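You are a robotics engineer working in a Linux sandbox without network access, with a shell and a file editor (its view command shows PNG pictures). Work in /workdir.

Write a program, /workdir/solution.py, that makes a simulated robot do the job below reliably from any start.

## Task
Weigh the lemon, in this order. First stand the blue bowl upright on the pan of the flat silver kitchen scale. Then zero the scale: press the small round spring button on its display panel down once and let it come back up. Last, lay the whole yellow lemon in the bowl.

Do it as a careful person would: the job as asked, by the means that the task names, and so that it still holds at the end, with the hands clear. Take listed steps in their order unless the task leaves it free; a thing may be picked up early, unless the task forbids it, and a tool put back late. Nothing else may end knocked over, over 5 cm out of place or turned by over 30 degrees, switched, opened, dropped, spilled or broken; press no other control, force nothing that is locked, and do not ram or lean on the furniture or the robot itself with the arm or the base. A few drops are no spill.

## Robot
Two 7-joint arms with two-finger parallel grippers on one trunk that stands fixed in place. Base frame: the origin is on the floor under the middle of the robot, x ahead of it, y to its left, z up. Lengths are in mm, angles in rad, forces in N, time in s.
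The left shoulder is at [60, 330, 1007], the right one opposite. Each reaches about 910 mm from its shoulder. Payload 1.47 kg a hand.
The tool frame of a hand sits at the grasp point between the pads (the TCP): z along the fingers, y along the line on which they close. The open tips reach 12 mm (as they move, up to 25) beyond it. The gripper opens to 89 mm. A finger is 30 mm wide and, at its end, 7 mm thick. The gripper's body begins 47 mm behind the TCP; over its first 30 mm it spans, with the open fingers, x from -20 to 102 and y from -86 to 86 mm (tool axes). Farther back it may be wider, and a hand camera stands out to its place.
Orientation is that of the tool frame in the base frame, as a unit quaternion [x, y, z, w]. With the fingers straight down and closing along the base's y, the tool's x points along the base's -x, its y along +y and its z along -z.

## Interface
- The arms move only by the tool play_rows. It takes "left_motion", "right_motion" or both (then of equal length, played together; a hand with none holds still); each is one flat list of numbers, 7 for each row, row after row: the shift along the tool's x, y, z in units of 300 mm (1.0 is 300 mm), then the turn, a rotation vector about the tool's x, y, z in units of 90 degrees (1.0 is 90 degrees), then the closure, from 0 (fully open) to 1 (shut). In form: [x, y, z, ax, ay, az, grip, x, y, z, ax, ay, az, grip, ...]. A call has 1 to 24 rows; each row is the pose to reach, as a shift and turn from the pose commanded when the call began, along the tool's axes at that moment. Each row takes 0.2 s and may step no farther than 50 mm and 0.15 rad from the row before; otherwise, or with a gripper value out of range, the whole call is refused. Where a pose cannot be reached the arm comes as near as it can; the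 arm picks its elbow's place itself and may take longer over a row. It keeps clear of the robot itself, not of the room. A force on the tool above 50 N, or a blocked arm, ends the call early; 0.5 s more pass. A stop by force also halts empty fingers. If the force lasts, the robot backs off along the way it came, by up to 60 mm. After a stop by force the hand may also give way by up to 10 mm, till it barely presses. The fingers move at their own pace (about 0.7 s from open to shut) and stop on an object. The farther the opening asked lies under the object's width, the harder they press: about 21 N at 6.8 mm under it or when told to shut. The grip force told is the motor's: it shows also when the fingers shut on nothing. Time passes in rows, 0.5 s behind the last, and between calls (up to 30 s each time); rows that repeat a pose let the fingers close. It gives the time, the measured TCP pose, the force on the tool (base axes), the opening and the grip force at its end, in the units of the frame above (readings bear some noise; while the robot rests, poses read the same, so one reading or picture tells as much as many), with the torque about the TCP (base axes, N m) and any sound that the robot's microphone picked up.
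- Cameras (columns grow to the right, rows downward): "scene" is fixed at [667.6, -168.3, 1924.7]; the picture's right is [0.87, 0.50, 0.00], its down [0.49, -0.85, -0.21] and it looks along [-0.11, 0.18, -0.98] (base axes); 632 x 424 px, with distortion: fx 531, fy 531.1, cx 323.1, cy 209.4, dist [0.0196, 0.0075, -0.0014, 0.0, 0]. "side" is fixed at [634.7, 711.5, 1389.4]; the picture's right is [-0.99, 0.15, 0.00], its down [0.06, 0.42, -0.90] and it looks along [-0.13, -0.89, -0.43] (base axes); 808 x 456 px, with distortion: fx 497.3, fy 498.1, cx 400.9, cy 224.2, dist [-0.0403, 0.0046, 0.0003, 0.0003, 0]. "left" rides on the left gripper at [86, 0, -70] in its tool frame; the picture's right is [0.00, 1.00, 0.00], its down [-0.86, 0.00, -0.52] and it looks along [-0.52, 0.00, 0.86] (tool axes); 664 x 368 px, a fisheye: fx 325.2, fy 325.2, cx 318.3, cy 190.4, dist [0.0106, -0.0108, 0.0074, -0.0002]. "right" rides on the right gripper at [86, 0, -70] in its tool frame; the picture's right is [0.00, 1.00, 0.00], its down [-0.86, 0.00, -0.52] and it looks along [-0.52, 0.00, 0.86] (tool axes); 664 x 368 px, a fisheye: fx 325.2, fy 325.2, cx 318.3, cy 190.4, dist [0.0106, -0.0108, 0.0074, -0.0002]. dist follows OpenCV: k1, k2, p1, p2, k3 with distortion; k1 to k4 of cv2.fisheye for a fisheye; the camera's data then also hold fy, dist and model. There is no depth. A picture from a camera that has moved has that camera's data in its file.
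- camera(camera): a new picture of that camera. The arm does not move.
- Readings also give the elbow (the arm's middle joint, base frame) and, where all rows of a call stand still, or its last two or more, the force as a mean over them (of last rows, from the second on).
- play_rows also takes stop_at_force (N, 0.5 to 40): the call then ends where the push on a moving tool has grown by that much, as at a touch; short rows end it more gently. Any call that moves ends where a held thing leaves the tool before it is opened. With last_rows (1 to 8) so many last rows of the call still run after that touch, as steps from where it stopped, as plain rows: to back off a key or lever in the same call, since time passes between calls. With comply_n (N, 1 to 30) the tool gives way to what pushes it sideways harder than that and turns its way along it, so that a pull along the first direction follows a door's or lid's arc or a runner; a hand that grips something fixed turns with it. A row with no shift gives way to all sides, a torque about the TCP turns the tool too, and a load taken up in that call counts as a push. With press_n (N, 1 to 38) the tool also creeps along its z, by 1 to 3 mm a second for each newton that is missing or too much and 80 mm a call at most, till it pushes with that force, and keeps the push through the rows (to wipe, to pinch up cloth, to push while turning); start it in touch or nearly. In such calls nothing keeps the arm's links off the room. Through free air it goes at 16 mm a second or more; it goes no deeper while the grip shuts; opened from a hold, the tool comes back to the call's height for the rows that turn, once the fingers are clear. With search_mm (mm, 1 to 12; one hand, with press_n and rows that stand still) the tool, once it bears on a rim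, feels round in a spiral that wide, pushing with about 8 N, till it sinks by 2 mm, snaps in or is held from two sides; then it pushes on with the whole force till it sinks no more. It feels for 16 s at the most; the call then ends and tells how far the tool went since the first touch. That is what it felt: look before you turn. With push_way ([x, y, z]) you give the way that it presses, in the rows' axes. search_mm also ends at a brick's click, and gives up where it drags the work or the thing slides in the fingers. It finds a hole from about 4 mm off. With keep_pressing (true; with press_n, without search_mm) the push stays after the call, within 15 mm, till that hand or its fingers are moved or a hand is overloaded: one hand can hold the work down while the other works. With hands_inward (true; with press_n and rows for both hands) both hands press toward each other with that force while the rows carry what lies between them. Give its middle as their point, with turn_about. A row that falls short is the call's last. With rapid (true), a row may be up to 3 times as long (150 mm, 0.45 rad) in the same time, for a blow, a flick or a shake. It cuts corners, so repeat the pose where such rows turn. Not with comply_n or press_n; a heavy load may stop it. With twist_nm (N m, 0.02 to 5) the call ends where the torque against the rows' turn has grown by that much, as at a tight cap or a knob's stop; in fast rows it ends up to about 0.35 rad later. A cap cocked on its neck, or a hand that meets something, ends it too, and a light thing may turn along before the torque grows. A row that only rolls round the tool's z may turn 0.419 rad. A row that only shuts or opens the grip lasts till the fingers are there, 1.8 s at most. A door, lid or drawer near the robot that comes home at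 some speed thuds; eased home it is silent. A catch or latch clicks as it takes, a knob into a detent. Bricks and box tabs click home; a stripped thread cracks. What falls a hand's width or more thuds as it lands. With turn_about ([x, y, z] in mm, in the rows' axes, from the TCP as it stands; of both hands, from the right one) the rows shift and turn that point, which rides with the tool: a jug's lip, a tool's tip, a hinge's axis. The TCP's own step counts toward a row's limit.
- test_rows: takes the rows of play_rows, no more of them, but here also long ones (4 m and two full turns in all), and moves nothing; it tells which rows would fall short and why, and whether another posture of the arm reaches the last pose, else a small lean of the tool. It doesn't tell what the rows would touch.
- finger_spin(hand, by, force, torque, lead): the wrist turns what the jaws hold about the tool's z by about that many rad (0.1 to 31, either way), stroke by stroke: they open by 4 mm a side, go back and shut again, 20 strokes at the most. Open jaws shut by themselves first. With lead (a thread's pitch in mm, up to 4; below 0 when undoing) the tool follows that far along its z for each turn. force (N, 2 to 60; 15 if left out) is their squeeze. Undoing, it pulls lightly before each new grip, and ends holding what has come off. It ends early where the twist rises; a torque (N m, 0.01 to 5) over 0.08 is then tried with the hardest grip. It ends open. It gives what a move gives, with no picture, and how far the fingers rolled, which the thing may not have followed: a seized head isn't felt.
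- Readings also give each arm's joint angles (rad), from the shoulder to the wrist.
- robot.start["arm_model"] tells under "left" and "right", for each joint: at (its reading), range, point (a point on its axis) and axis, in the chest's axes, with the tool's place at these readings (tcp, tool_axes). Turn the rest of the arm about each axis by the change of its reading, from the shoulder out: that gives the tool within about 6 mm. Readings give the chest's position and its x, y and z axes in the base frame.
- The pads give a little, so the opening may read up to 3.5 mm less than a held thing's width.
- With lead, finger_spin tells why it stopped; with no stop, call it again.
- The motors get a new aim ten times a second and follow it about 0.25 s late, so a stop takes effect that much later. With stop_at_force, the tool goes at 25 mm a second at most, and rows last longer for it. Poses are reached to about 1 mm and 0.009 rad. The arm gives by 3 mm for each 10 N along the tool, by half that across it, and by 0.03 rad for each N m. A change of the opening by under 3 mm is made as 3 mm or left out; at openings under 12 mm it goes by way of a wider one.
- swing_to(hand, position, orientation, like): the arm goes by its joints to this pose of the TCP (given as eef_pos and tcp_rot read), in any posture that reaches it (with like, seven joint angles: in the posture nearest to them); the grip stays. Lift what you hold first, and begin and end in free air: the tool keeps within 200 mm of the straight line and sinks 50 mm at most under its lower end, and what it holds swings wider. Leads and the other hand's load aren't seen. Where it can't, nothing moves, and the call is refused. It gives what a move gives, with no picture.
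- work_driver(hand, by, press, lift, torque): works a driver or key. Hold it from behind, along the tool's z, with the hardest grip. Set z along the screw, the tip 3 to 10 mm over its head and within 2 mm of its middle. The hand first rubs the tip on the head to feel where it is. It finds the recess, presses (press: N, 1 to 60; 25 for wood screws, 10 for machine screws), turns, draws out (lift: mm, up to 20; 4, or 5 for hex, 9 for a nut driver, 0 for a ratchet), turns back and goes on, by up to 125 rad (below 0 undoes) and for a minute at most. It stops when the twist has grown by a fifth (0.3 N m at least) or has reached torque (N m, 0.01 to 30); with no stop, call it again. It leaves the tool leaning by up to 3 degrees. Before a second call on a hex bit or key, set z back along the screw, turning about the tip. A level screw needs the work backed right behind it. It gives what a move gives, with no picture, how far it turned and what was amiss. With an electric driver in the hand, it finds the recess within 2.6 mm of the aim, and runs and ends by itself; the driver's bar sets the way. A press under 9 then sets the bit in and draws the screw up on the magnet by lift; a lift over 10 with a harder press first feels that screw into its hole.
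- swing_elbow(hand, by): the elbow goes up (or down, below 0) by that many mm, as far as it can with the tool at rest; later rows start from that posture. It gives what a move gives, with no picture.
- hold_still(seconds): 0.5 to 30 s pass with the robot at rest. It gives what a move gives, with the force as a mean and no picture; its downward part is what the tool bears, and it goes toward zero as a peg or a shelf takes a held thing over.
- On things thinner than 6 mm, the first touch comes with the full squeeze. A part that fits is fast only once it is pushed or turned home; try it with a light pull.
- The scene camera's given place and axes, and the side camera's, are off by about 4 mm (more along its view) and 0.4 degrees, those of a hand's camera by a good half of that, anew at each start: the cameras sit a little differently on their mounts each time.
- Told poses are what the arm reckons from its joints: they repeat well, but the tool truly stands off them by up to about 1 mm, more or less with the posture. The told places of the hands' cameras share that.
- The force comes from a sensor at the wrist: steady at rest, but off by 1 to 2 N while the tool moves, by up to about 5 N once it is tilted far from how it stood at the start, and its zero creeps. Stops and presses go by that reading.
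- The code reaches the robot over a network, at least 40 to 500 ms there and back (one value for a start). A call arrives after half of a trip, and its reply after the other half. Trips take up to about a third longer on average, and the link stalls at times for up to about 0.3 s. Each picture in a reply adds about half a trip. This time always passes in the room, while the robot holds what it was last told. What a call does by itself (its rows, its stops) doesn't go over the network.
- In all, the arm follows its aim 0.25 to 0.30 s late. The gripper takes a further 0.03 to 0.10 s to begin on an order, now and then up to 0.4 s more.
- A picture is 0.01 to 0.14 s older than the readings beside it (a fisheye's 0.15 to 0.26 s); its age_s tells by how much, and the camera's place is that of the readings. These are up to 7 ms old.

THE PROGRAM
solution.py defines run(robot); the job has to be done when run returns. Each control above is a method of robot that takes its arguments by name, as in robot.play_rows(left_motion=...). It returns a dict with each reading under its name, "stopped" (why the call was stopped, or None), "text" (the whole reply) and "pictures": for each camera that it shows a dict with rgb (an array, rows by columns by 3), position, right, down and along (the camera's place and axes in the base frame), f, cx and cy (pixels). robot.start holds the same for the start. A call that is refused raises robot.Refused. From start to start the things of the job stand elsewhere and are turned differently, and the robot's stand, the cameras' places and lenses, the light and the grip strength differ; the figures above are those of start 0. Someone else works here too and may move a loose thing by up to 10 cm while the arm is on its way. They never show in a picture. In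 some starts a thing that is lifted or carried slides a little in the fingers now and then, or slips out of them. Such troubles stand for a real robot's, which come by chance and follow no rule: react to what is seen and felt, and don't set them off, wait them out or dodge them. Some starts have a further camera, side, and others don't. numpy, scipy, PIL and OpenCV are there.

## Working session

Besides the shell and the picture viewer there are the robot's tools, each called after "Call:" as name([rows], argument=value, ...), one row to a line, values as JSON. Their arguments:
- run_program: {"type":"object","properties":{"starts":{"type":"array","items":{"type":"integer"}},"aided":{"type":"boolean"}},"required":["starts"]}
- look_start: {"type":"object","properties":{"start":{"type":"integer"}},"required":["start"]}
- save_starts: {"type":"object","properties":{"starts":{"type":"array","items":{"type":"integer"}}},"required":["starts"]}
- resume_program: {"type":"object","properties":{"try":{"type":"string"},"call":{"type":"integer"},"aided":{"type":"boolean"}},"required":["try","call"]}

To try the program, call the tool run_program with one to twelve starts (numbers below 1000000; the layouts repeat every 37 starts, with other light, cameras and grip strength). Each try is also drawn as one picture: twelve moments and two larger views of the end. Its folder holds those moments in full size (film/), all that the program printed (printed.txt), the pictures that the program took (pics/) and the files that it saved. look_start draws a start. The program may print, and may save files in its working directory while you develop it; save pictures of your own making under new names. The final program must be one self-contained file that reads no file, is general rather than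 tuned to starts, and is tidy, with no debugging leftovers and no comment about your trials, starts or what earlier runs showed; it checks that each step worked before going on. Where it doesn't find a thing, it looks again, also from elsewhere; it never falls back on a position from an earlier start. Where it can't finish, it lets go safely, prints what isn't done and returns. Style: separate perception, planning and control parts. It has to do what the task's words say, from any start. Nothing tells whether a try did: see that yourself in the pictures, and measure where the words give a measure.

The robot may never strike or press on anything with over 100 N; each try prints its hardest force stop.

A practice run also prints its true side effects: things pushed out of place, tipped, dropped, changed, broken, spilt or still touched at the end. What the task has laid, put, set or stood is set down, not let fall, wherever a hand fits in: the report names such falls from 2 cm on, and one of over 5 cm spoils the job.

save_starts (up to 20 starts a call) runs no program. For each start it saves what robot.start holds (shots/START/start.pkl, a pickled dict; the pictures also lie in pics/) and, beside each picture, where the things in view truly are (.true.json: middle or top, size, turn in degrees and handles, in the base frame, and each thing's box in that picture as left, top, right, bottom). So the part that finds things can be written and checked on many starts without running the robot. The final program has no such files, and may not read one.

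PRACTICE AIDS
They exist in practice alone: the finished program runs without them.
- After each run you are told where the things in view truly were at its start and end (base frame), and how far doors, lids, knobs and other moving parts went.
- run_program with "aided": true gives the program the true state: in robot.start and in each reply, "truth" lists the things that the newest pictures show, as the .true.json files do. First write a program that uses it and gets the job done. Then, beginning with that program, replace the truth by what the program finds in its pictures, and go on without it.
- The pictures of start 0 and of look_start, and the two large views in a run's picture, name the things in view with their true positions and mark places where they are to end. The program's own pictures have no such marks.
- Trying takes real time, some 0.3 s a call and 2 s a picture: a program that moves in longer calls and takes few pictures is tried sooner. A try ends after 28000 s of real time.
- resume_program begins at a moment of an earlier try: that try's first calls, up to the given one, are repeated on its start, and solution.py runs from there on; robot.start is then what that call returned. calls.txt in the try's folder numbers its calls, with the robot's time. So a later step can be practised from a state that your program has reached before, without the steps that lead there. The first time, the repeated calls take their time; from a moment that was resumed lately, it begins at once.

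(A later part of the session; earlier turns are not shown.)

```bash
cd /workdir && cat dev/build.sh && wc -l dev/p_*.py
```

```text
#!/bin/sh
cd /workdir; cat dev/p_[0-9]*.py > ${1:-solution.py}
  175 dev/p_0head.py
  497 dev/p_1perc.py
  338 dev/p_2plan.py
  132 dev/p_3ctl.py
  312 dev/p_4job.py
   53 dev/p_9dbg.py
 1507 total
```

```bash
cd /workdir && cat dev/p_0head.py dev/p_1perc.py
```

```text
"""Weigh the lemon: stand the bowl on the scale, zero the scale, lay the lemon in the bowl.

Lengths are in mm, angles in rad, forces in N, all in the robot's base frame.
The parts: known shapes, perception, planning, control, and the job that joins them.
"""
import itertools
from dataclasses import dataclass

import cv2
import numpy as np
from scipy import ndimage
from scipy.optimize import least_squares
from scipy.spatial.transform import Rotation

# ======================================================================================
# Known shapes and geometry
# ======================================================================================

UP = np.array([0.0, 0.0, 1.0])
HANDS = ("left", "right")

STANDARD_WORKTOP = 915.0                    # holds unless the pictures show another height
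TRUNK_ROOM = 350.0                          # nearer to the origin than this there is only the robot

BOWL_RADIUS, BOWL_HEIGHT, BOWL_FLOOR = 74.0, 68.0, 11.0
BOWL_WALL_SLOPE = np.radians(20)            # of the wall at the rim, from the vertical
BOWL_PROFILE = np.array([(33, 0), (45, 14), (56, 26), (64, 38), (70, 52), (75, 68)], float)

LEMON_RADIUS, LEMON_HALF_LENGTH = 30.0, 38.0

# The scale's own frame: origin in the middle of the pan, x away from the display, y to the left.
SCALE_HEIGHT = 18.0
SCALE_MIDDLE, SCALE_HALF, SCALE_CORNER = np.array([-18.0, 0.0]), np.array([110.0, 85.0]), 20.0
DISPLAY_MIDDLE, DISPLAY_HALF = np.array([-104.0, 0.0]), np.array([12.0, 30.0])
BUTTON_MIDDLE, BUTTON_RADIUS, BUTTON_RISE = np.array([-104.0, -55.0]), 9.0, 2.5


def unit(vector):
    vector = np.asarray(vector, float)
    return vector / np.maximum(np.linalg.norm(vector, axis=-1, keepdims=True), 1e-9)


def heading(angle):
    """The level unit vector(s) at that azimuth."""
    angle = np.asarray(angle, float)
    return np.stack([np.cos(angle), np.sin(angle), np.zeros_like(angle)], -1)


def azimuth(vector):
    return np.arctan2(vector[..., 1], vector[..., 0])


def wrap(angle):
    return (angle + np.pi) % (2 * np.pi) - np.pi


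def level_distance(a, b):
    return np.linalg.norm(np.asarray(a)[..., :2] - np.asarray(b)[..., :2], axis=-1)


def at_height(point, z):
    return np.array([point[0], point[1], z], float)


def circle(count):
    return heading(np.linspace(0, 2 * np.pi, count, endpoint=False))


def turn(axis, angle):
    return Rotation.from_rotvec(unit(axis) * angle).as_matrix()


def tilt_onto(axis):
    """The least turn that takes the vertical onto the axis."""
    return turn(np.cross(UP, axis), np.arccos(np.clip(axis[2], -1, 1)))


@dataclass
class Pose:
    """A place and the axes (as columns) of a frame."""
    position: np.ndarray
    axes: np.ndarray

    def shifted(self, shift):
        return Pose(self.position + shift, self.axes)

    def backed(self, distance):
        """Drawn back along its own z."""
        return self.shifted(-distance * self.axes[:, 2])

    def place(self, points):
        return np.asarray(points) @ self.axes.T + self.position

    def local(self, points):
        return (np.asarray(points) - self.position) @ self.axes

    def moved_with(self, before, after):
        """Where it comes to if it rides with a frame that goes from one pose to another."""
        return Pose(after.place(before.local(self.position)), after.axes @ before.axes.T @ self.axes)

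    def turn_to(self, other):
        """The rotation vector, in its own axes, that leads to the other pose."""
        return Rotation.from_matrix(self.axes.T @ other.axes).as_rotvec()

    def toward(self, other, share):
        partial = Rotation.from_rotvec(self.turn_to(other) * share).as_matrix()
        return Pose(self.position + (other.position - self.position) * share, self.axes @ partial)


@dataclass
class Bowl:
    rim: np.ndarray                         # the middle of the rim
    axis: np.ndarray

    @property
    def foot(self):
        return self.rim - self.axis * BOWL_HEIGHT

    @property
    def tilt(self):
        return np.arccos(np.clip(self.axis[2], -1, 1))

    @property
    def frame(self):
        return Pose(self.rim, tilt_onto(self.axis))

    def rim_near(self, point):
        return self.frame.place(heading(azimuth(self.frame.local(point))) * BOWL_RADIUS)

    def surface(self):
        """Points on its outside."""
        rings = [circle(20) * radius + UP * height for radius, height in BOWL_PROFILE]
        return self.frame.place(np.vstack(rings + [np.zeros((1, 3))]) - UP * BOWL_HEIGHT)


@dataclass
class Lemon:
    centre: np.ndarray
    long_way: float                         # the azimuth of its long axis

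    @property
    def foot(self):
        return self.centre - UP * LEMON_RADIUS

    @property
    def frame(self):
        return Pose(self.centre, np.eye(3))

    def surface(self):
        """Points on its underside, with room for the tips."""
        rings = [circle(12) * radius + UP * height for radius, height in
                 ((LEMON_HALF_LENGTH, 0), (30, -18), (14, -LEMON_RADIUS))]
        return self.centre + np.vstack(rings)


@dataclass
class Scale:
    pan: np.ndarray                         # the middle of the pan's top
    yaw: float

    @property
    def frame(self):
        return Pose(self.pan, turn(UP, self.yaw))

    def place(self, points, rise=0.0):
        points = np.asarray(points, float)
        return self.frame.place(np.concatenate([points, np.full_like(points[..., :1], rise)], -1))

    @property
    def button(self):
        return self.place(BUTTON_MIDDLE, BUTTON_RISE)

    def covers(self, points, margin=0.0):
        return np.all(np.abs(self.frame.local(points)[..., :2] - SCALE_MIDDLE) <= SCALE_HALF + margin, -1)


# ======================================================================================
# Perception
# ======================================================================================

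class Grid:
    """A level square of cells; rows run along x, columns along y."""

    def __init__(self, middle, half, cell):
        self.cell = cell
        self.size = int(2 * half / cell) + 1
        self.origin = np.asarray(middle[:2], float) - half

    def points(self, z):
        steps = np.arange(self.size) * self.cell
        x, y = np.meshgrid(self.origin[0] + steps, self.origin[1] + steps, indexing="ij")
        return np.stack([x, y, np.full_like(x, z)], -1)

    def point(self, index, z):
        return at_height(self.origin + np.asarray(index) * self.cell, z)

    def read(self, values, points):
        index = np.rint((np.asarray(points)[..., :2] - self.origin) / self.cell).astype(int)
        index = np.clip(index, 0, self.size - 1)
        return values[index[..., 0], index[..., 1]]


class View:
    """A picture together with the camera that took it."""

    def __init__(self, picture):
        self.rgb = np.asarray(picture["rgb"], np.float32)
        self.position = np.asarray(picture["position"], float)
        self.axes = np.array([picture["right"], picture["down"], picture["along"]], float)
        self.focal = np.array([picture["f"], picture.get("fy", picture["f"])], float)
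        self.centre = np.array([picture["cx"], picture["cy"]], float)
        self.fisheye = picture.get("model") == "fisheye"
        self.dist = np.asarray(picture.get("dist", np.zeros(5)), float)

    def project(self, points):
        """Pixels of the points, and whether they lie in the picture."""
        x, y, z = np.moveaxis((np.asarray(points) - self.position) @ self.axes.T, -1, 0)
        if self.fisheye:
            radius = np.hypot(x, y) + 1e-9
            angle = np.arctan2(radius, z)
            gain = angle * np.polyval(np.r_[self.dist[::-1], 1], angle ** 2) / radius
            u, v, seen = x * gain, y * gain, angle < 1.0
        else:
            k1, k2, p1, p2, k3 = self.dist
            x, y = x / np.maximum(z, 1), y / np.maximum(z, 1)
            r2 = np.minimum(x * x + y * y, 2)
            gain = np.polyval([k3, k2, k1, 1], r2)
            u = x * gain + 2 * p1 * x * y + p2 * (r2 + 2 * x * x)
            v = y * gain + 2 * p2 * x * y + p1 * (r2 + 2 * y * y)
            seen = r2 < 2
        pixels = np.stack([u, v], -1) * self.focal + self.centre
        limit = np.array(self.rgb.shape[1::-1]) - 2
        return pixels, seen & np.all((pixels >= 1) & (pixels <= limit), -1)

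    def rays(self, pixels):
        matrix = np.array([[self.focal[0], 0, self.centre[0]], [0, self.focal[1], self.centre[1]], [0, 0, 1]])
        undistort = cv2.fisheye.undistortPoints if self.fisheye else cv2.undistortPoints
        flat = undistort(np.asarray(pixels, float).reshape(-1, 1, 2), matrix, self.dist).reshape(-1, 2)
        return unit(np.c_[flat, np.ones(len(flat))] @ self.axes)

    def along_to(self, ray, z):
        """Where a ray from the camera comes down to that height."""
        return self.position + ray * (z - self.position[2]) / min(ray[2], -1e-3)

    def pixel_size(self, point):
        return np.linalg.norm(point - self.position) / self.focal[0]

    def colours(self, points, blur=0.7):
        """Log colours at the points, so that differences do not depend on the light; and which are seen."""
        pixels, seen = self.project(points)
        pixels = np.clip(pixels, -9, 9999).astype(np.float32).reshape(len(pixels), -1, 2)
        picture = np.log(cv2.GaussianBlur(self.rgb, (0, 0), blur) + 8)
        found = cv2.remap(picture, pixels, None, cv2.INTER_LINEAR, borderMode=cv2.BORDER_REPLICATE)
        return found.reshape(seen.shape + (3,)), seen

    def from_above(self, grid, z):
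        """The level at that height as seen from straight above."""
        size = self.pixel_size(grid.point([grid.size / 2] * 2, z))
        return self.colours(grid.points(z), max(0.7, 0.4 * grid.cell / size))


def brightness(colours):
    return colours.mean(-1)


def greenness(colours):
    return colours[..., 1] - 0.7 * colours[..., 0] - 0.3 * colours[..., 2]


def blueness(colours):
    return colours[..., 2] - colours[..., 0]


def creaminess(colours):
    """High on the bowl's inside, low on its blue outside and in shadow."""
    return 1.5 * colours[..., 0] - 0.5 * colours[..., 2]


def peaks(values, spacing, count):
    tops = np.argwhere(values == ndimage.maximum_filter(values, spacing))
    return tops[np.argsort(-values[tops[:, 0], tops[:, 1]])[:count]]


def falling_edges(view, points, normals, reach, feature, rise_weight=0.0):
    """Along each normal, the place where the feature falls (or else rises) most steeply, and how sharply."""
    size = view.pixel_size(points.mean(0))
    step = size / 2
    offsets = np.arange(-np.ceil(reach / step) - 3, np.ceil(reach / step) + 4) * step
    colours, seen = view.colours(points[:, None] + offsets[:, None] * normals[:, None], 0.9)
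    values = feature(colours)
    fall = values[:, :-6] - values[:, 6:]
    best = np.maximum(fall, -rise_weight * fall).argmax(1)
    sharp = fall[np.arange(len(best)), best]
    inside = (best > 0) & (best < fall.shape[1] - 1) & seen.all(1)
    return points + normals * offsets[3:-3][best][:, None], (np.abs(sharp) if rise_weight else sharp) * inside


# ---- the bowl -------------------------------------------------------------------------

def rim_guesses(view, near, reach, z):
    """Places with an edge all round at the bowl's radius, best of all one that darkens outward."""
    grid = Grid(near, reach + BOWL_RADIUS, 3.0)
    colours, seen = view.from_above(grid, z)
    values = creaminess(colours)
    along_x, along_y = np.gradient(values)
    way = np.arctan2(along_y, along_x)
    weight = ndimage.binary_erosion(seen) * (1 - 0.02 / (np.hypot(along_x, along_y) + 0.02))
    offsets = Grid((0, 0), BOWL_RADIUS + 10, grid.cell).points(0)
    ring = np.exp(-0.5 * ((np.linalg.norm(offsets, axis=-1) - BOWL_RADIUS) / 2.5) ** 2)
    match = sum(cv2.filter2D(weight * wave(order * way), -1, ring * wave(order * azimuth(-offsets)),
                             borderType=cv2.BORDER_CONSTANT) * order
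                for order in (1, 2) for wave in (np.cos, np.sin))
    return [grid.point(index, z) for index in peaks(match, 15, 4)]


def fit_rim(view, guess, upright=False, pinch=None):
    """Fit the rim to the picture; gives the bowl and the share of its rim in view that is borne out.

    A close picture tells height and tilt as well; in a far one they stay as guessed.
    pinch is the pose of a hand that holds the bowl: its fingers hide the rim, which passes between them.
    """
    bowl, ring = guess, circle(90)
    size = view.pixel_size(guess.rim)
    close = size < 1.1
    freedoms = 2 if not close else 3 if upright else 5
    slack = max(0.8, 0.6 * size)
    for reach in (12, 9, 5, 3) if close else (9, 5):
        outward = ring @ bowl.frame.axes.T
        if pinch is not None:
            outward = outward[outward @ unit(pinch.position - bowl.rim) < 0.88]
        points = bowl.rim + outward * BOWL_RADIUS
        edges, sharp = falling_edges(view, points, outward, max(reach, 2 * size), creaminess, rise_weight=0.4)
        rays = unit(edges[sharp > 0.05] - view.position)
        if len(rays) < 20:
            return bowl, 0.0

        def moved(change, base=bowl):
            change = np.r_[change, np.zeros(5 - len(change))]
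            return Bowl(base.rim + change[:3], unit(base.axis + np.r_[change[3:], 0] / BOWL_RADIUS))

        def misses(change):
            trial = moved(change)
            depth = (trial.rim - view.position) @ trial.axis / (rays @ trial.axis)
            return np.linalg.norm(view.position + rays * depth[:, None] - trial.rim, axis=1) - BOWL_RADIUS

        def residuals(change):
            aside = 0.0 if pinch is None else pinch.local(moved(change).rim_near(pinch.position))[1]
            return np.r_[misses(change), 0.03 * change[2:], np.repeat(0.3 * aside, 8)]

        change = least_squares(residuals, np.zeros(freedoms), loss="cauchy", f_scale=slack).x
        in_view = max(view.project(points)[1].sum(), 0.7 * len(ring))
        support = np.sum(np.abs(misses(change)) < 2 * slack) / in_view
        bowl = moved(change)
    return bowl, support


def find_held_bowl(view, expected, pinch):
    """The bowl in the fingers: as expected, or slid down or drooping; None if the picture doesn't tell."""
    pivot = Pose(expected.rim_near(pinch.position), np.eye(3))
    fits = []
    for slide, droop in itertools.product((0, -4, 4, 10), (0, -0.06, 0.06, 0.2)):
        sagged = Pose(pivot.position + pinch.axes[:, 2] * slide, turn(np.cross(UP, expected.rim - pivot.position), droop))
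        frame = expected.frame.moved_with(pivot, sagged)
        fits.append(fit_rim(view, Bowl(frame.position, frame.axes[:, 2]), pinch=pinch))
    bowl, support = max(fits, key=lambda fit: fit[1] - 0.004 * np.linalg.norm(fit[0].rim - expected.rim))
    return bowl if support > 0.55 else None


def blue_share(view, bowl):
    """How much of the bowl's outer wall looks blue, of what faces the camera; None if little does."""
    points = bowl.frame.place(circle(48) * 69 - UP * 16)
    normals = (circle(48) * 0.92 - UP * 0.38) @ bowl.frame.axes.T
< truncated lines 373-386 >
...s rim near one of these heights; or None."""
    fits = [fit_rim(view, Bowl(guess, UP)) for z in rim_heights for guess in rim_guesses(view, near, reach, z)
            if level_distance(guess, (0, 0)) > TRUNK_ROOM]
    for bowl, support in sorted(fits, key=lambda fit: -fit[1]):
        blue = blue_share(view, bowl)
        if support > 0.5 and pale_inside(view, bowl) and (blue is None or blue > 0.2):
            return bowl
    return None


# ---- the scale ------------------------------------------------------------------------

def box_outline(middle, half, corner=0.0, spacing=5.0):
    """Points on the straight sides of a rounded box, and their outward normals."""
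    points, normals = [], []
    for across in (0, 1):
        span = half[1 - across] - corner
        for sign in (-1, 1):
            normal = np.eye(2)[across] * sign
            for along in np.linspace(-span, span, int(2 * span / spacing) + 1):
                points.append(middle + normal * half[across] + np.eye(2)[1 - across] * along)
                normals.append(normal)
    return np.array(points), np.array(normals)


def button_guesses(view, near, reach, z):
    """Dark spots of the button's size with lighter ground all round."""
    grid = Grid(near, reach + 150, 2.0)
    colours, seen = view.from_above(grid, z)
    values = cv2.GaussianBlur(brightness(colours), (0, 0), 0.8)

    def around(radius):
        return np.array([np.roll(values, np.rint(way[:2] * radius / grid.cell).astype(int), (0, 1))
                         for way in circle(12)])

    contrast = np.sort(around(BUTTON_RADIUS + 6), 0)[1] - np.sort(around(BUTTON_RADIUS - 3), 0)[-4]
    contrast *= ndimage.binary_erosion(seen, iterations=6)
    return [grid.point(index, z) for index in peaks(contrast, 9, 30) if contrast[tuple(index)] > 0.1]


def display_heading(view, button):
    """The scale's yaw that puts a green display beside this button, and how plainly it shows."""
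    yaws = np.radians(np.arange(0, 360, 3))
    border, normals = box_outline(DISPLAY_MIDDLE - BUTTON_MIDDLE, DISPLAY_HALF, 3, 4)
    offsets = np.stack([border - 3 * normals, border + 4 * normals])
    along, across = heading(yaws)[:, None, None], heading(yaws + np.pi / 2)[:, None, None]
    colours, seen = view.colours(button + offsets[..., :1] * along + offsets[..., 1:] * across,
                                 max(1.0, 1.5 / view.pixel_size(button)))
    step = (greenness(colours[:, 0]) - greenness(colours[:, 1])) * seen.all(1)
    plain = np.clip(step, -0.12, 0.12).mean(1)
    return yaws[plain.argmax()], plain.max()


def fit_scale(view, scale):
    """Fit the scale's outline to the picture; gives it and the share of the outline borne out."""
    outline, normals = box_outline(SCALE_MIDDLE, SCALE_HALF, SCALE_CORNER)
    size = view.pixel_size(scale.pan)
    slack = max(1.0, 0.6 * size)
    button = scale.button
    for reach in (12, 6, 4):
        outward = scale.place(normals) - scale.pan
        edges, sharp = falling_edges(view, scale.place(outline), outward, max(reach, 2 * size), brightness)
        used = sharp > 0.05

        def moved(change, base=scale):
            return Scale(base.pan + np.r_[change[:2], 0], base.yaw + change[2] / 100)

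        def misses(change):
            return np.sum((moved(change).frame.local(edges[used])[:, :2] - outline[used]) * normals[used], 1)

        def residuals(change):
            return np.r_[misses(change), np.repeat((moved(change).button - button)[:2], 8), 0.1 * change]

        change = least_squares(residuals, np.zeros(3), loss="cauchy", f_scale=slack).x
        support = np.sum(np.abs(misses(change)) < 2.5 * slack) / len(outline)
        scale = moved(change)
    return scale, support


def find_scale(view, near, reach, z):
    """The scale with its top at that height, by its button, display and outline; or None."""
    fits = []
    for button in button_guesses(view, near, reach, z + BUTTON_RISE):
        button = view.along_to(unit(button - view.position), z)
        yaw, plain = display_heading(view, button)
        if plain > 0.025:
            scale, support = fit_scale(view, Scale(button - turn(UP, yaw)[:, :2] @ BUTTON_MIDDLE, yaw))
            if support > 0.2:
                fits.append((plain * support, scale))
    return max(fits, key=lambda fit: fit[0])[1] if fits else None


def locate_button(view, scale):
    """The middle of the button's top, from its own outline in a close picture; or None."""
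    middle, ring = scale.button, circle(36)
    for reach in (5, 3):
        edges, sharp = falling_edges(view, middle + ring * BUTTON_RADIUS, ring, reach,
                                     lambda colours: -brightness(colours))
        edges = edges[sharp > 0.1]
        if len(edges) < 20:
            return None
        fit = least_squares(lambda xy: level_distance(edges, xy) - BUTTON_RADIUS, middle[:2], loss="cauchy")
        middle = at_height(fit.x, middle[2])
    return middle if np.median(np.abs(fit.fun)) < 1.2 else None


def display_shows_load(view, scale):
    """True if the display shows several digits, False for a lone zero, None if it can't be read."""
    rows, columns = np.meshgrid(np.arange(-9.5, 10, 0.5), np.arange(-28, 28.1, 0.5), indexing="ij")
    colours, seen = view.colours(scale.place(DISPLAY_MIDDLE + np.stack([rows, columns], -1)))
    if not seen.all() or view.pixel_size(scale.button) > 1.3:
        return None
    values = brightness(colours)
    ink = values < np.percentile(values, 75) - 0.35
    inked = columns[0][ink.sum(0) >= 3]
    if not 0.05 < ink.mean() < 0.5 or abs(inked.min() + inked.max()) > 9:
        return None
    return bool(np.ptp(inked) > 36)


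# ---- the lemon ------------------------------------------------------------------------

def lemon_sightings(view):
    """For each whole, oval, yellow patch: its ray, its half width as an angle, and its long direction."""
    red, green, blue = np.moveaxis(cv2.GaussianBlur(view.rgb, (0, 0), 0.7), -1, 0)
    yellow = (blue < 0.48 * green) & (green > 0.45 * red) & (green < 1.1 * red) & (red > 45)
    yellow = cv2.morphologyEx(yellow.astype(np.uint8), cv2.MORPH_OPEN, np.ones((3, 3), np.uint8))
    limit = np.array(yellow.shape[::-1]) - 1
    sightings = []
    for contour in cv2.findContours(yellow, cv2.RETR_EXTERNAL, cv2.CHAIN_APPROX_NONE)[0]:
        hull = cv2.convexHull(contour)
        area = cv2.contourArea(hull)
        if area < 150 or cv2.contourArea(contour) < 0.85 * area or hull.min() == 0 or (hull == limit).any():
            continue
        rays = view.rays(hull)
        middle = unit(rays.mean(0))
        first = unit(np.cross(middle, view.axes[1]))
        plane = np.array([first, np.cross(middle, first)])
        moments = cv2.moments((1000 * (rays @ plane.T) / (rays @ middle)[:, None]).astype(np.float32))
        spread = np.array([[moments["mu20"], moments["mu11"]], [moments["mu11"], moments["mu02"]]])
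        sizes, ways = np.linalg.eigh(spread / moments["m00"])
        if sizes[1] < 1.45 ** 2 * sizes[0]:
            ray = unit(middle + np.array([moments["m10"], moments["m01"]]) @ plane / moments["m00"] / 1000)
            sightings.append((ray, np.arctan(2 * np.sqrt(sizes[0]) / 1000), ways[:, 1] @ plane))
    return sightings


def find_lemon(view, support_height):
    """The lemon, or None; support_height tells on what level a thing at a given place would rest."""
    found = []
    for ray, half_width, long_way in lemon_sightings(view):
        centre = view.position + ray * LEMON_RADIUS / np.sin(half_width)
        for _ in range(3):
            centre = view.along_to(ray, support_height(centre) + LEMON_RADIUS)
        misfit = abs(np.linalg.norm(centre - view.position) * np.sin(half_width) / LEMON_RADIUS - 1)
        if misfit < 0.2:
            found.append((misfit, Lemon(centre, azimuth(long_way))))
    return min(found, key=lambda pair: pair[0])[1] if found else None


# ---- the worktop ----------------------------------------------------------------------

def measure_worktop(views):
    """The worktop's height, from where the cameras' rays to the lemon meet; None if they don't."""
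    rays = [[(view.position, ray, width) for ray, width, _ in lemon_sightings(view)] for view in views]
    heights = []
    for first, second in itertools.combinations(rays, 2):
        for (start_a, ray_a, width_a), (start_b, ray_b, width_b) in itertools.product(first, second):
            ranges = np.linalg.lstsq(np.c_[ray_a, -ray_b], start_b - start_a, rcond=None)[0]
            meet_a, meet_b = start_a + ray_a * ranges[0], start_b + ray_b * ranges[1]
            sizes = ranges * np.sin([width_a, width_b]) / LEMON_RADIUS
            if abs(ray_a @ ray_b) < 0.9 and np.linalg.norm(meet_a - meet_b) < 25 and np.all(np.abs(sizes - 1) < 0.15):
                heights.append((meet_a[2] + meet_b[2]) / 2 - LEMON_RADIUS)
    return float(np.median(heights)) if heights else None


def disc(radius, cell):
    steps = np.arange(-int(radius / cell), int(radius / cell) + 1) * cell
    return (np.hypot(*np.meshgrid(steps, steps)) <= radius + 0.3 * cell).astype(np.uint8)


class World:
    """What is known of the worktop and the things on it."""

    LOW_THING, TALL_THING = 70.0, 200.0     # heights allowed for things that are seen only from above

    def __init__(self, worktop):
        self.worktop = worktop
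        self.bowl = self.lemon = self.scale = None
        self.grid = Grid((500, 0), 900, 4.0)
        self.cells = self.grid.points(worktop)
        self.clutter = np.zeros(self.cells.shape[:2], np.float32)
        self.off_top = np.zeros(self.cells.shape[:2], bool)

    def grown(self, values, radius):
        return cv2.dilate(values.astype(np.float32), disc(radius, self.grid.cell))

    def in_bowl(self, point):
        return self.bowl is not None and level_distance(point, self.bowl.rim) < BOWL_RADIUS - 15

    def support_height(self, point):
        """The level on which a thing at that place rests."""
        if self.in_bowl(point):
            return self.bowl.foot[2] + BOWL_FLOOR
        if self.scale is not None and self.scale.covers(point):
            return self.scale.pan[2]
        return self.worktop

    def standing(self, bowl, view):
        """A resting bowl at the height of what it stands on, which is surer than the height that a picture gives."""
        ray = unit((fit_rim(view, Bowl(bowl.rim, UP), upright=True)[0]).rim - view.position)
        on_scale, on_top = (view.along_to(ray, z + BOWL_HEIGHT) for z in (self.scale.pan[2], self.worktop))
        if bowl.tilt < 0.26 and self.scale.covers(on_scale, -10):
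            return Bowl(on_scale, UP)
        if bowl.tilt < 0.26 and not self.scale.covers(on_top, 52):
            return Bowl(on_top, UP)
        return bowl

    def bowl_offset(self):
        """How far the bowl is from the middle of the pan; inf if it doesn't stand upright on the scale."""
        if self.bowl.tilt > 0.1 or abs(self.bowl.foot[2] - self.scale.pan[2]) > 8:
            return np.inf
        return level_distance(self.bowl.foot, self.scale.pan)

    def outlines(self):
        """Points that span each of the job's things."""
        spans = []
        if self.bowl is not None:
            spans.append(self.bowl.surface())
        if self.lemon is not None:
            spans.append(self.lemon.centre + np.vstack([circle(12) * LEMON_HALF_LENGTH + UP * z for z in (-30, 20)]))
        if self.scale is not None:
            outline = box_outline(SCALE_MIDDLE, SCALE_HALF)[0]
            spans.append(np.vstack([self.scale.place(outline), self.scale.place(outline, -SCALE_HEIGHT)]))
        return spans

    def map_from(self, view):
        """From a picture of the whole scene: where the worktop ends, and what else stands on it."""
        colours, seen = view.from_above(self.grid, self.worktop)
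        known = np.zeros(seen.shape, np.uint8)
        for span in self.outlines():
            shadow = np.array([view.along_to(ray, self.worktop) for ray in unit(span - view.position)])
            index = np.rint((shadow[:, :2] - self.grid.origin) / self.grid.cell).astype(np.int32)
            cv2.fillConvexPoly(known, cv2.convexHull(index[:, ::-1].copy()), 1)
        around = (self.grown(known, 90) > self.grown(known, 40)) & seen
        known = self.grown(known, 20) > 0
        if not around.any():
            return
        smooth = cv2.GaussianBlur(colours, (0, 0), 1.5)
        differs = smooth - np.median(smooth[around], 0)
        edges = np.linalg.norm(cv2.GaussianBlur(colours, (0, 0), 0.75) - smooth, axis=-1) > 0.035
        dark = brightness(differs) < -0.9
        foreign = (edges | dark | (differs[..., 0] - differs[..., 1] > 0.06)) & seen & ~known
        labels, count = ndimage.label(ndimage.binary_closing(foreign, disc(8, self.grid.cell)) | foreign)
        floor = 1 + np.bincount(labels.ravel(), minlength=2)[1:].argmax()
        off_top = ndimage.binary_fill_holes(labels == floor)
        inland = ndimage.distance_transform_edt(~off_top) * self.grid.cell > 140
        self.off_top = ndimage.distance_transform_edt(~inland) * self.grid.cell > 140     # glare on the floor filled in
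        self.clutter = np.where(seen | known, 0, self.LOW_THING).astype(np.float32)
        for label in range(1, count + 1):
            blob = (labels == label) & ~off_top
            cells = np.argwhere(blob & (edges | dark))[:, ::-1].astype(np.int32)
            if len(cells) < 10 or min(cv2.minAreaRect(cells)[1]) * self.grid.cell < 24:
                continue
            if (blob & dark).sum() * self.grid.cell ** 2 > 1500:
                self.clutter[ndimage.binary_fill_holes(blob)] = self.TALL_THING
            elif np.ptp(cells, axis=0).max() * self.grid.cell < 200:
                cv2.fillConvexPoly(self.clutter, cv2.convexHull(cells), self.LOW_THING)

    def heights(self, without=None, open_bowl=False):
        """How high things stand over the worktop, cell by cell."""
        heights = self.clutter.copy()
        if self.scale is not None:
            heights[self.scale.covers(self.cells)] = SCALE_HEIGHT
        if self.lemon is not None and self.lemon is not without:
            top = self.lemon.centre[2] + LEMON_RADIUS + 4 - self.worktop
            heights[level_distance(self.cells, self.lemon.centre) < LEMON_HALF_LENGTH] = top
        if self.bowl is not None and self.bowl is not without:
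            radius = level_distance(self.cells, self.bowl.rim)
            wall = np.maximum(np.interp(radius + 4, *BOWL_PROFILE.T), BOWL_FLOOR) if open_bowl else BOWL_HEIGHT
            top = self.bowl.foot[2] + wall + BOWL_RADIUS * np.sin(self.bowl.tilt) - self.worktop
            heights = np.where(radius < BOWL_RADIUS + 4, top, heights)
        if without is not None:
            reach = BOWL_RADIUS if without is self.bowl else LEMON_HALF_LENGTH
            heights[(level_distance(self.cells, without.foot) < reach + 16) & (heights == self.clutter)] = 0
        return heights
```

```bash
cd /workdir && cat dev/p_2plan.py
```

```text
# ======================================================================================
# Planning
# ======================================================================================

FULL_OPENING = 89.0
BOWL_OPENING = 44.0                         # of the fingers as they pass over the bowl's wall
PINCH_DEPTH = 9.0                           # of the TCP under the bowl's rim
LOOK_BACK = 110.0                           # how far before a grasp the hand stops to look
CARRY_GAP = 20.0                            # under a carried thing
TIP_HALF = np.array([15.0, 7.0])            # of the shut fingertips, along the tool's x and y
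CAMERA_PLACE = np.array([86.0, 0.0, -70.0])
CAMERA_LEAN = np.radians(31)


def tip_reach(opening):
    """How far the fingertips stand beyond the TCP."""
    return 12 + 12 * np.sqrt(max(0.0, 1 - (opening / FULL_OPENING) ** 2))


def hand_points(opening):
    """Points on the outside of fingers, gripper and camera, in the tool frame."""
    tip, half = tip_reach(opening), opening / 2
    finger = [(half, tip), (half + 7, tip), (half + 8, tip - 17), (half + 14, tip - 22),
              (half + 20, tip - 45), (half + 42, -55), (half / 2, -47), (0, -47)]
    points = [(x, side * y, z) for y, z in finger for side in (-1, 1) for x in (-15, 0, 15)]
    points += [(x, y, z) for x in (70, 102) for y in (-20, 20) for z in (-47, -90)]
    return np.vstack([points, circle(8) * 50 - UP * 90, circle(8) * 68 - UP * 130])


def tool_axes(along, closing):
    """The tool's axes for fingers that point one way and close along another."""
    z = unit(along)
    y = unit(closing - z * (closing @ z))
    return np.c_[np.cross(y, z), y, z]


def downward(yaw, pitch=0.0, roll=0.0):
    """Fingers down with the tool's x at that azimuth, then leant toward its x and its y."""
    return tool_axes(-UP, -heading(yaw + np.pi / 2)) @ turn((0, 1, 0), pitch) @ turn((1, 0, 0), -roll)


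class Kinematics:
    """One arm's joints, with the elbow kept upright."""

    FREE_JOINTS = [0, 1, 3, 4, 5, 6]

    def __init__(self, model, chest):
        self.at = np.array(model["at"])
        self.limits = np.array(model["range"]).T
        self.pivots = chest.place(model["point"])
        self.hinges = unit(np.array(model["axis"]) @ chest.axes.T)
        self.tool = Pose(chest.place(model["tcp"]), chest.axes @ np.array(model["tool_axes"]).T)
        self.shoulder = self.pivots[1]
        self.full_reach = np.linalg.norm(np.diff(self.pivots[[1, 3, 5]], axis=0), axis=1).sum()

    def forward(self, joints):
        """For rows of joint angles: the tool's places and axes, and the joints' pivots and hinges."""
        axes, shift = np.tile(np.eye(3), (len(joints), 1, 1)), np.zeros((len(joints), 3))
        pivots, hinges = [], []
        for pivot, hinge, change in zip(self.pivots, self.hinges, (joints - self.at).T):
            pivots.append(axes @ pivot + shift)
            hinges.append(axes @ hinge)
            axes = axes @ Rotation.from_rotvec(change[:, None] * hinge).as_matrix()
            shift = pivots[-1] - axes @ pivot
        return axes @ self.tool.position + shift, axes @ self.tool.axes, np.stack(pivots, 1), np.stack(hinges, 1)

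    def solve(self, poses):
        """Joint angles for each pose, and how strained the arm is there (inf if out of reach)."""
        goal, goal_axes = np.array([pose.position for pose in poses]), np.array([pose.axes for pose in poses])
        joints = np.tile([0, 0.3, 0, 1.4, 0, 1.2, 0], (len(poses), 1))
        joints[:, 0] = azimuth(goal - self.shoulder) * np.sign(self.hinges[0, 2])
        _, axes, _, hinges = self.forward(joints)
        wanted_x = np.einsum("nij,ni->nj", axes, goal_axes[:, :, 0])
        joints[:, 6] = azimuth(wanted_x) * np.sign(np.sum(hinges[:, 6] * axes[:, :, 2], 1))
        for _ in range(22):
            place, axes, pivots, hinges = self.forward(joints)
            error = np.c_[(goal - place) / 200, np.cross(axes, goal_axes, axis=1).sum(2) / 2]
            jacobian = np.concatenate([np.cross(hinges, place[:, None] - pivots) / 200, hinges], 2)[:, self.FREE_JOINTS]
            step = np.linalg.solve(jacobian @ jacobian.transpose(0, 2, 1) + 1e-3 * np.eye(6),
                                   jacobian @ error[..., None])[..., 0]
            joints[:, self.FREE_JOINTS] += step / np.maximum(1, np.abs(step).max(1, keepdims=True) / 0.35)
            joints[:, 3] = np.maximum(joints[:, 3], 0.5)
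        joints[:, 6] = wrap(joints[:, 6])
        spare = self.full_reach - np.linalg.norm(pivots[:, 5] - self.shoulder, axis=1)
        reached = ((np.abs(error).max(1) < 0.004) & (spare > 7) & (joints[:, 5] > 0.15)
                   & np.all((joints > self.limits[0] + 0.2) & (joints < self.limits[1] - 0.2), 1))
        strain = (1.5 * np.clip(1 - spare / 50, 0, 1) ** 2 + 0.04 * joints[:, 6] ** 2
                  + 3 * np.maximum(0, joints[:, 3] - 2.3) + 3 * np.maximum(0, 0.5 - joints[:, 5]))
        return joints, np.where(reached, strain, np.inf)


class Room:
    """Rates how near points come to the things on the worktop."""

    PENALTIES = ((0, 6.0), (4, 1.5), (8, 0.7), (14, 0.3), (24, 0.15))

    def __init__(self, world, **which):
        self.world = world
        heights = world.heights(**which)
        self.levels = []
        for margin, penalty in self.PENALTIES:
            grown = world.grown(heights, margin)
            self.levels.append((world.worktop + np.where(grown > 0, grown + margin / 2, 0), penalty))

    def crowding(self, poses, points):
        """For each pose, the cost of the points that ride with it; inf where they reach the worktop."""
        placed = np.array([pose.place(points) for pose in poses])
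        spare = placed[..., 2].min(1) - self.world.worktop
        cost = np.where(spare > 4, 0.15 * np.maximum(0, 10 - spare), np.inf)
        for level, penalty in self.levels:
            touching = (placed[..., 2] < self.world.grid.read(level, placed)).sum(1)
            cost += penalty * ((touching > 0) + 0.02 * touching)
        return cost


@dataclass
class Transfer:
    """How one hand takes a thing and where it lets go of it."""
    hand: str
    grasp: Pose
    release: Pose
    goal: np.ndarray                        # of the thing's foot
    cost: float
    path: list = None                       # from over the grasp to over the release


def bowl_grasps(bowl):
    """Pinches of the bowl's wall all round its rim, each with a cost."""
    for outward in circle(18) @ bowl.frame.axes.T:
        down_wall = -outward * np.sin(BOWL_WALL_SLOPE) - bowl.axis * np.cos(BOWL_WALL_SLOPE)
        place = bowl.rim + outward * BOWL_RADIUS + down_wall * PINCH_DEPTH
        for side, lean in itertools.product((1, -1), np.radians([0, 14, -14, 28, -28])):
            yield Pose(place, tool_axes(down_wall, outward * side) @ turn((0, 1, 0), lean)), 4 * lean ** 2


def lemon_grasps(lemon):
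    """Grasps from above, best of all upright and across the lemon's long axis."""
    for yaw, pitch, roll in itertools.product(np.radians(np.arange(0, 360, 15)),
                                              np.radians([0, 12, -12, 24, -24, 34, 44]),
                                              np.radians([0, 9, -9, 17, -17])):
        pose = Pose(lemon.centre, downward(lemon.long_way + yaw, pitch, roll)).backed(4)
        yield pose, 2.5 * np.sin(yaw) ** 2 + 1.5 * pitch ** 2 + 6 * roll ** 2


def carried_to(grasp, thing, goal, yaw):
    """The hand's pose once the thing stands upright at the goal, turned by yaw."""
    rotation = turn(UP, yaw) @ thing.frame.axes.T
    return Pose(goal + rotation @ (grasp.position - thing.foot), rotation @ grasp.axes)


class Planner:
    def __init__(self, start, world):
        chest = Pose(np.array(start["chest position"]), np.array(start["chest axes"]).T)
        self.arms = {hand: Kinematics(start["arm_model"][hand], chest) for hand in HANDS}
        self.world = world

    def nearer_hand(self, point):
        return min(HANDS, key=lambda hand: level_distance(self.arms[hand].shoulder, point))

    def outward(self, hand, point):
        return azimuth(point - self.arms[hand].shoulder)

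    def rate(self, hand, poses, room, opening, rise):
        """Joints and costs of working poses, counting the way in along the fingers and the way up."""
        arm, points = self.arms[hand], hand_points(opening)
        joints, strain = arm.solve(poses)
        for others in ([pose.shifted(UP * rise) for pose in poses], [pose.backed(LOOK_BACK) for pose in poses]):
            strain = np.maximum(strain, arm.solve(others)[1])
        return joints, strain + room.crowding(poses, np.vstack([points, points - UP * 25, points - UP * 50]))

    # ---- free moves -------------------------------------------------------------------

    def rest_pose(self, hand, joints):
        """Beside the trunk and out of the cameras' way, with the wrist rolled about as it is."""
        arm = self.arms[hand]
        place = at_height(arm.shoulder + (210, 0.3 * arm.shoulder[1], 0), self.world.worktop + 340)
        poses = [Pose(place, downward(yaw)) for yaw in np.radians(np.arange(0, 360, 20))]
        solved, strain = arm.solve(poses)
        return poses[np.argmin(np.abs(solved[:, 6] - joints[6]) + np.where(np.isinf(strain), 9, 0))]

    def look_pose(self, hand, point, height):
        """A pose whose camera looks at the point, from as nearly above it as the arm likes; or None."""
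        yaw, offsets = self.outward(hand, point), np.arange(-80, 241, 20)
        poses = []
        for offset in offsets:
            axes = downward(yaw, CAMERA_LEAN + np.arctan2(offset, height))
            poses.append(Pose(point + UP * height - heading(yaw) * offset - axes @ CAMERA_PLACE, axes))
        cost = self.arms[hand].solve(poses)[1] + np.abs(offsets) / 60
        return poses[cost.argmin()] if np.isfinite(cost.min()) else None

    def above(self, hand, pose):
        """A pose high over this one, from which the arm can swing freely."""
        high = pose.shifted(UP * max(0.0, self.world.worktop + 235 - pose.position[2]))
        poses = [high.shifted(-heading(self.outward(hand, pose.position)) * back) for back in range(0, 160, 20)]
        strain = self.arms[hand].solve(poses)[1]
        return poses[np.argmin(np.minimum(strain, 9) + 0.1 * np.arange(len(poses)))]

    # ---- taking a thing somewhere -----------------------------------------------------

    def transfer(self, thing, goal, present=None):
        """The best way to take the thing to the goal with one hand, or None.

        present, a transfer that is already under way, keeps its grasp unless another is clearly better.
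        """
        is_bowl = thing is self.world.bowl
        room = Room(self.world, without=thing, open_bowl=True)
        grasps, costs = zip(*(bowl_grasps(thing) if is_bowl else lemon_grasps(thing)))
        options = []
        for hand in HANDS:
            cost = self.rate(hand, grasps, room, BOWL_OPENING if is_bowl else FULL_OPENING, CARRY_GAP + 10)[1] + costs
            if present is not None and present.hand == hand:
                cost -= [0.4 * (np.linalg.norm(grasp.turn_to(present.grasp)) < 0.1) for grasp in grasps]
            best = [i for i in np.argsort(cost)[:60 if is_bowl else 24] if np.isfinite(cost[i])]
            if best:
                options += self.deliveries(hand, [grasps[i] for i in best], cost[best], thing, goal, room)
        return self.first_with_path(options, thing)

    def delivery(self, hand, pose, thing, goal):
        """The best way to the goal for a thing that the hand holds in this pose, or None."""
        room = Room(self.world, without=thing, open_bowl=True)
        return self.first_with_path(self.deliveries(hand, [pose], [0.0], thing, goal, room), thing)

    def deliveries(self, hand, grasps, costs, thing, goal, room):
        """All transfers that begin with one of these grasps and end in reach."""
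        is_bowl = thing is self.world.bowl
        into_bowl = not is_bowl and self.world.in_bowl(goal)
        joints = self.arms[hand].solve(grasps)[0]
        ways = [(i, release, extra) for i, grasp in enumerate(grasps)
                for release, extra in self.releases(hand, grasp, thing, goal, into_bowl)]
        end_joints, end_costs = self.rate(hand, [way[1] for way in ways], room,
                                          BOWL_OPENING if is_bowl else 2 * LEMON_RADIUS + 10,
                                          CARRY_GAP + (BOWL_HEIGHT - BOWL_FLOOR if into_bowl else 5))
        found = []
        for (i, release, extra), end, end_cost in zip(ways, end_joints, end_costs):
            roll = abs(end[6] - joints[i, 6])
            if np.isfinite(end_cost) and roll < 2.4:
                found.append(Transfer(hand, grasps[i], release, goal, costs[i] + end_cost + extra + 0.15 * roll))
        return found

    def first_with_path(self, transfers, thing):
        for transfer in sorted(transfers, key=lambda transfer: transfer.cost)[:12]:
            transfer.path = self.carry_path(transfer.hand, transfer.grasp, transfer.release, thing)
            if transfer.path is not None:
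                return transfer
        return None

    def releases(self, hand, grasp, thing, goal, into_bowl):
        """Poses in which to let go, with costs. A lemon may lie in the bowl any way up."""
        yaws = np.radians(np.arange(0, 360, 20))
        if not into_bowl:
            return [(carried_to(grasp, thing, goal, yaw), 0.0) for yaw in yaws]
        outward, held = self.outward(hand, goal), grasp.local(thing.centre)
        leans = [(yaw, 0.0) for yaw in yaws]
        leans += itertools.product(np.radians([0, 30, -30]), np.radians([12, 22, 30, 37]))
        leans += itertools.product(np.radians([150, 210]), np.radians([-12, -22]))
        found = []
        for yaw, pitch in leans:
            axes = downward(outward + yaw, pitch)
            found.append((Pose(goal + UP * LEMON_RADIUS - axes @ held, axes), 2 * pitch ** 2))
        return found

    def handover_place(self, thing, goal):
        """A free place on the worktop that both arms reach with ease, not far off the thing's way."""
        world = self.world
        taken = (world.heights(without=thing) > 0) | world.off_top
        room = ndimage.distance_transform_edt(~taken) * world.grid.cell
        wanted = (BOWL_RADIUS if thing is world.bowl else LEMON_HALF_LENGTH) + 55
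        stretch = np.max([level_distance(world.cells, arm.shoulder) for arm in self.arms.values()], 0)
        detour = level_distance(world.cells, thing.foot) + level_distance(world.cells, goal)
        cost = np.maximum(stretch, 640) + 0.4 * detour + 6 * np.maximum(0, wanted - room)
        return world.grid.point(np.unravel_index(cost.argmin(), cost.shape), world.worktop)

    def next_transfer(self, thing, goal, present=None):
        """Straight to the goal, or first to a place from which the other hand can go on."""
        direct = self.transfer(thing, goal, present)
        if direct is not None and direct.cost < 6:
            return direct
        place = self.handover_place(thing, goal)
        relay = self.transfer(thing, place, present) if level_distance(place, thing.foot) > 60 else None
        if direct is not None and (relay is None or direct.cost < relay.cost + 3):
            return direct
        return relay

    def carry_path(self, hand, start, release, thing):
        """Poses from over the start to over the release: low, clear of things, away from edges; or None."""
        world, centre = self.world, start.local(thing.foot)
        opening = 15 if thing is world.bowl else 2 * LEMON_RADIUS
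        first, last = start.place(centre), release.place(centre)
        share = np.linspace(0, 1, 8 + int(level_distance(first, last) / 14))[:, None]
        axes = np.array([start.toward(release, part).axes for part in share[:, 0]])
        body = np.vstack([start.local(thing.surface()), hand_points(opening)]) - centre
        body = body @ axes.transpose(0, 2, 1)
        ceiling = world.worktop + np.maximum(world.grown(world.heights(without=thing), 18), 5) + CARRY_GAP
        edge = world.grown(world.off_top, 60)
        aside = unit(np.cross(UP, last - first))
        tracks = []
        for early, late in itertools.product(np.arange(-320, 321, 64), repeat=2):
            bend = 3 * share * (1 - share) * (early * (1 - share) + late * share)
            track = first + (last - first) * share + aside * bend
            lowest = (world.grid.read(ceiling, track[:, None] + body) - body[..., 2]).max(1)
            track[:, 2] = ndimage.maximum_filter1d(lowest, 3)
            toll = 1 + (track[:, 2] - world.worktop) / 15 + 8 * world.grid.read(edge, track)
            tracks.append((np.sum(level_distance(track[1:], track[:-1]) * toll[1:]) + 6 * track[:, 2].max(), track))
        for _, track in sorted(tracks, key=lambda pair: pair[0])[:25]:
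            path = [Pose(place - turned @ centre, turned) for place, turned in zip(track, axes)]
            joints, strain = self.arms[hand].solve(path)
            if np.isfinite(strain).all() and np.abs(np.diff(joints, axis=0)).max() < 0.6:
                return path
        return None

    # ---- pressing the button ----------------------------------------------------------

    def press_pose(self, button):
        """The hand, and its pose with the lowest part of the shut fingertips on the button; or None."""
        room, options = Room(self.world), []
        points = hand_points(0)
        points = points[points[:, 2] < 5]
        for hand in HANDS:
            outward = self.outward(hand, button)
            ways = [(yaw, 0.0, 0.0) for yaw in np.radians(np.arange(0, 360, 15))]
            for lean in np.radians([8, 16, 24]):
                ways += [(0, lean, 0), (2.7, -lean, 0), (-2.7, -lean, 0), (np.pi / 2, 0, lean), (-np.pi / 2, 0, -lean)]
            poses = []
            for yaw, pitch, roll in ways:
                axes = downward(outward + yaw, pitch, roll)
                touch = np.r_[-np.sign([pitch, roll]) * (TIP_HALF - 2), tip_reach(0)]
                poses.append(Pose(button - axes @ touch, axes))
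            arm = self.arms[hand]
            cost = np.maximum(arm.solve(poses)[1], arm.solve([pose.backed(70) for pose in poses])[1])
            cost += room.crowding([pose.shifted(UP * 4) for pose in poses], points)
            cost += [3 * abs(pitch + roll) for _, pitch, roll in ways]
            away = unit(at_height(button - self.world.bowl.rim, 0))
            cost += [0.4 * (1 - pose.axes[:, 0] @ away) for pose in poses]
            options.append((cost.min(), hand, poses[cost.argmin()]))
        cost, hand, pose = min(options, key=lambda option: option[0])
        return (hand, pose) if np.isfinite(cost) else None
```

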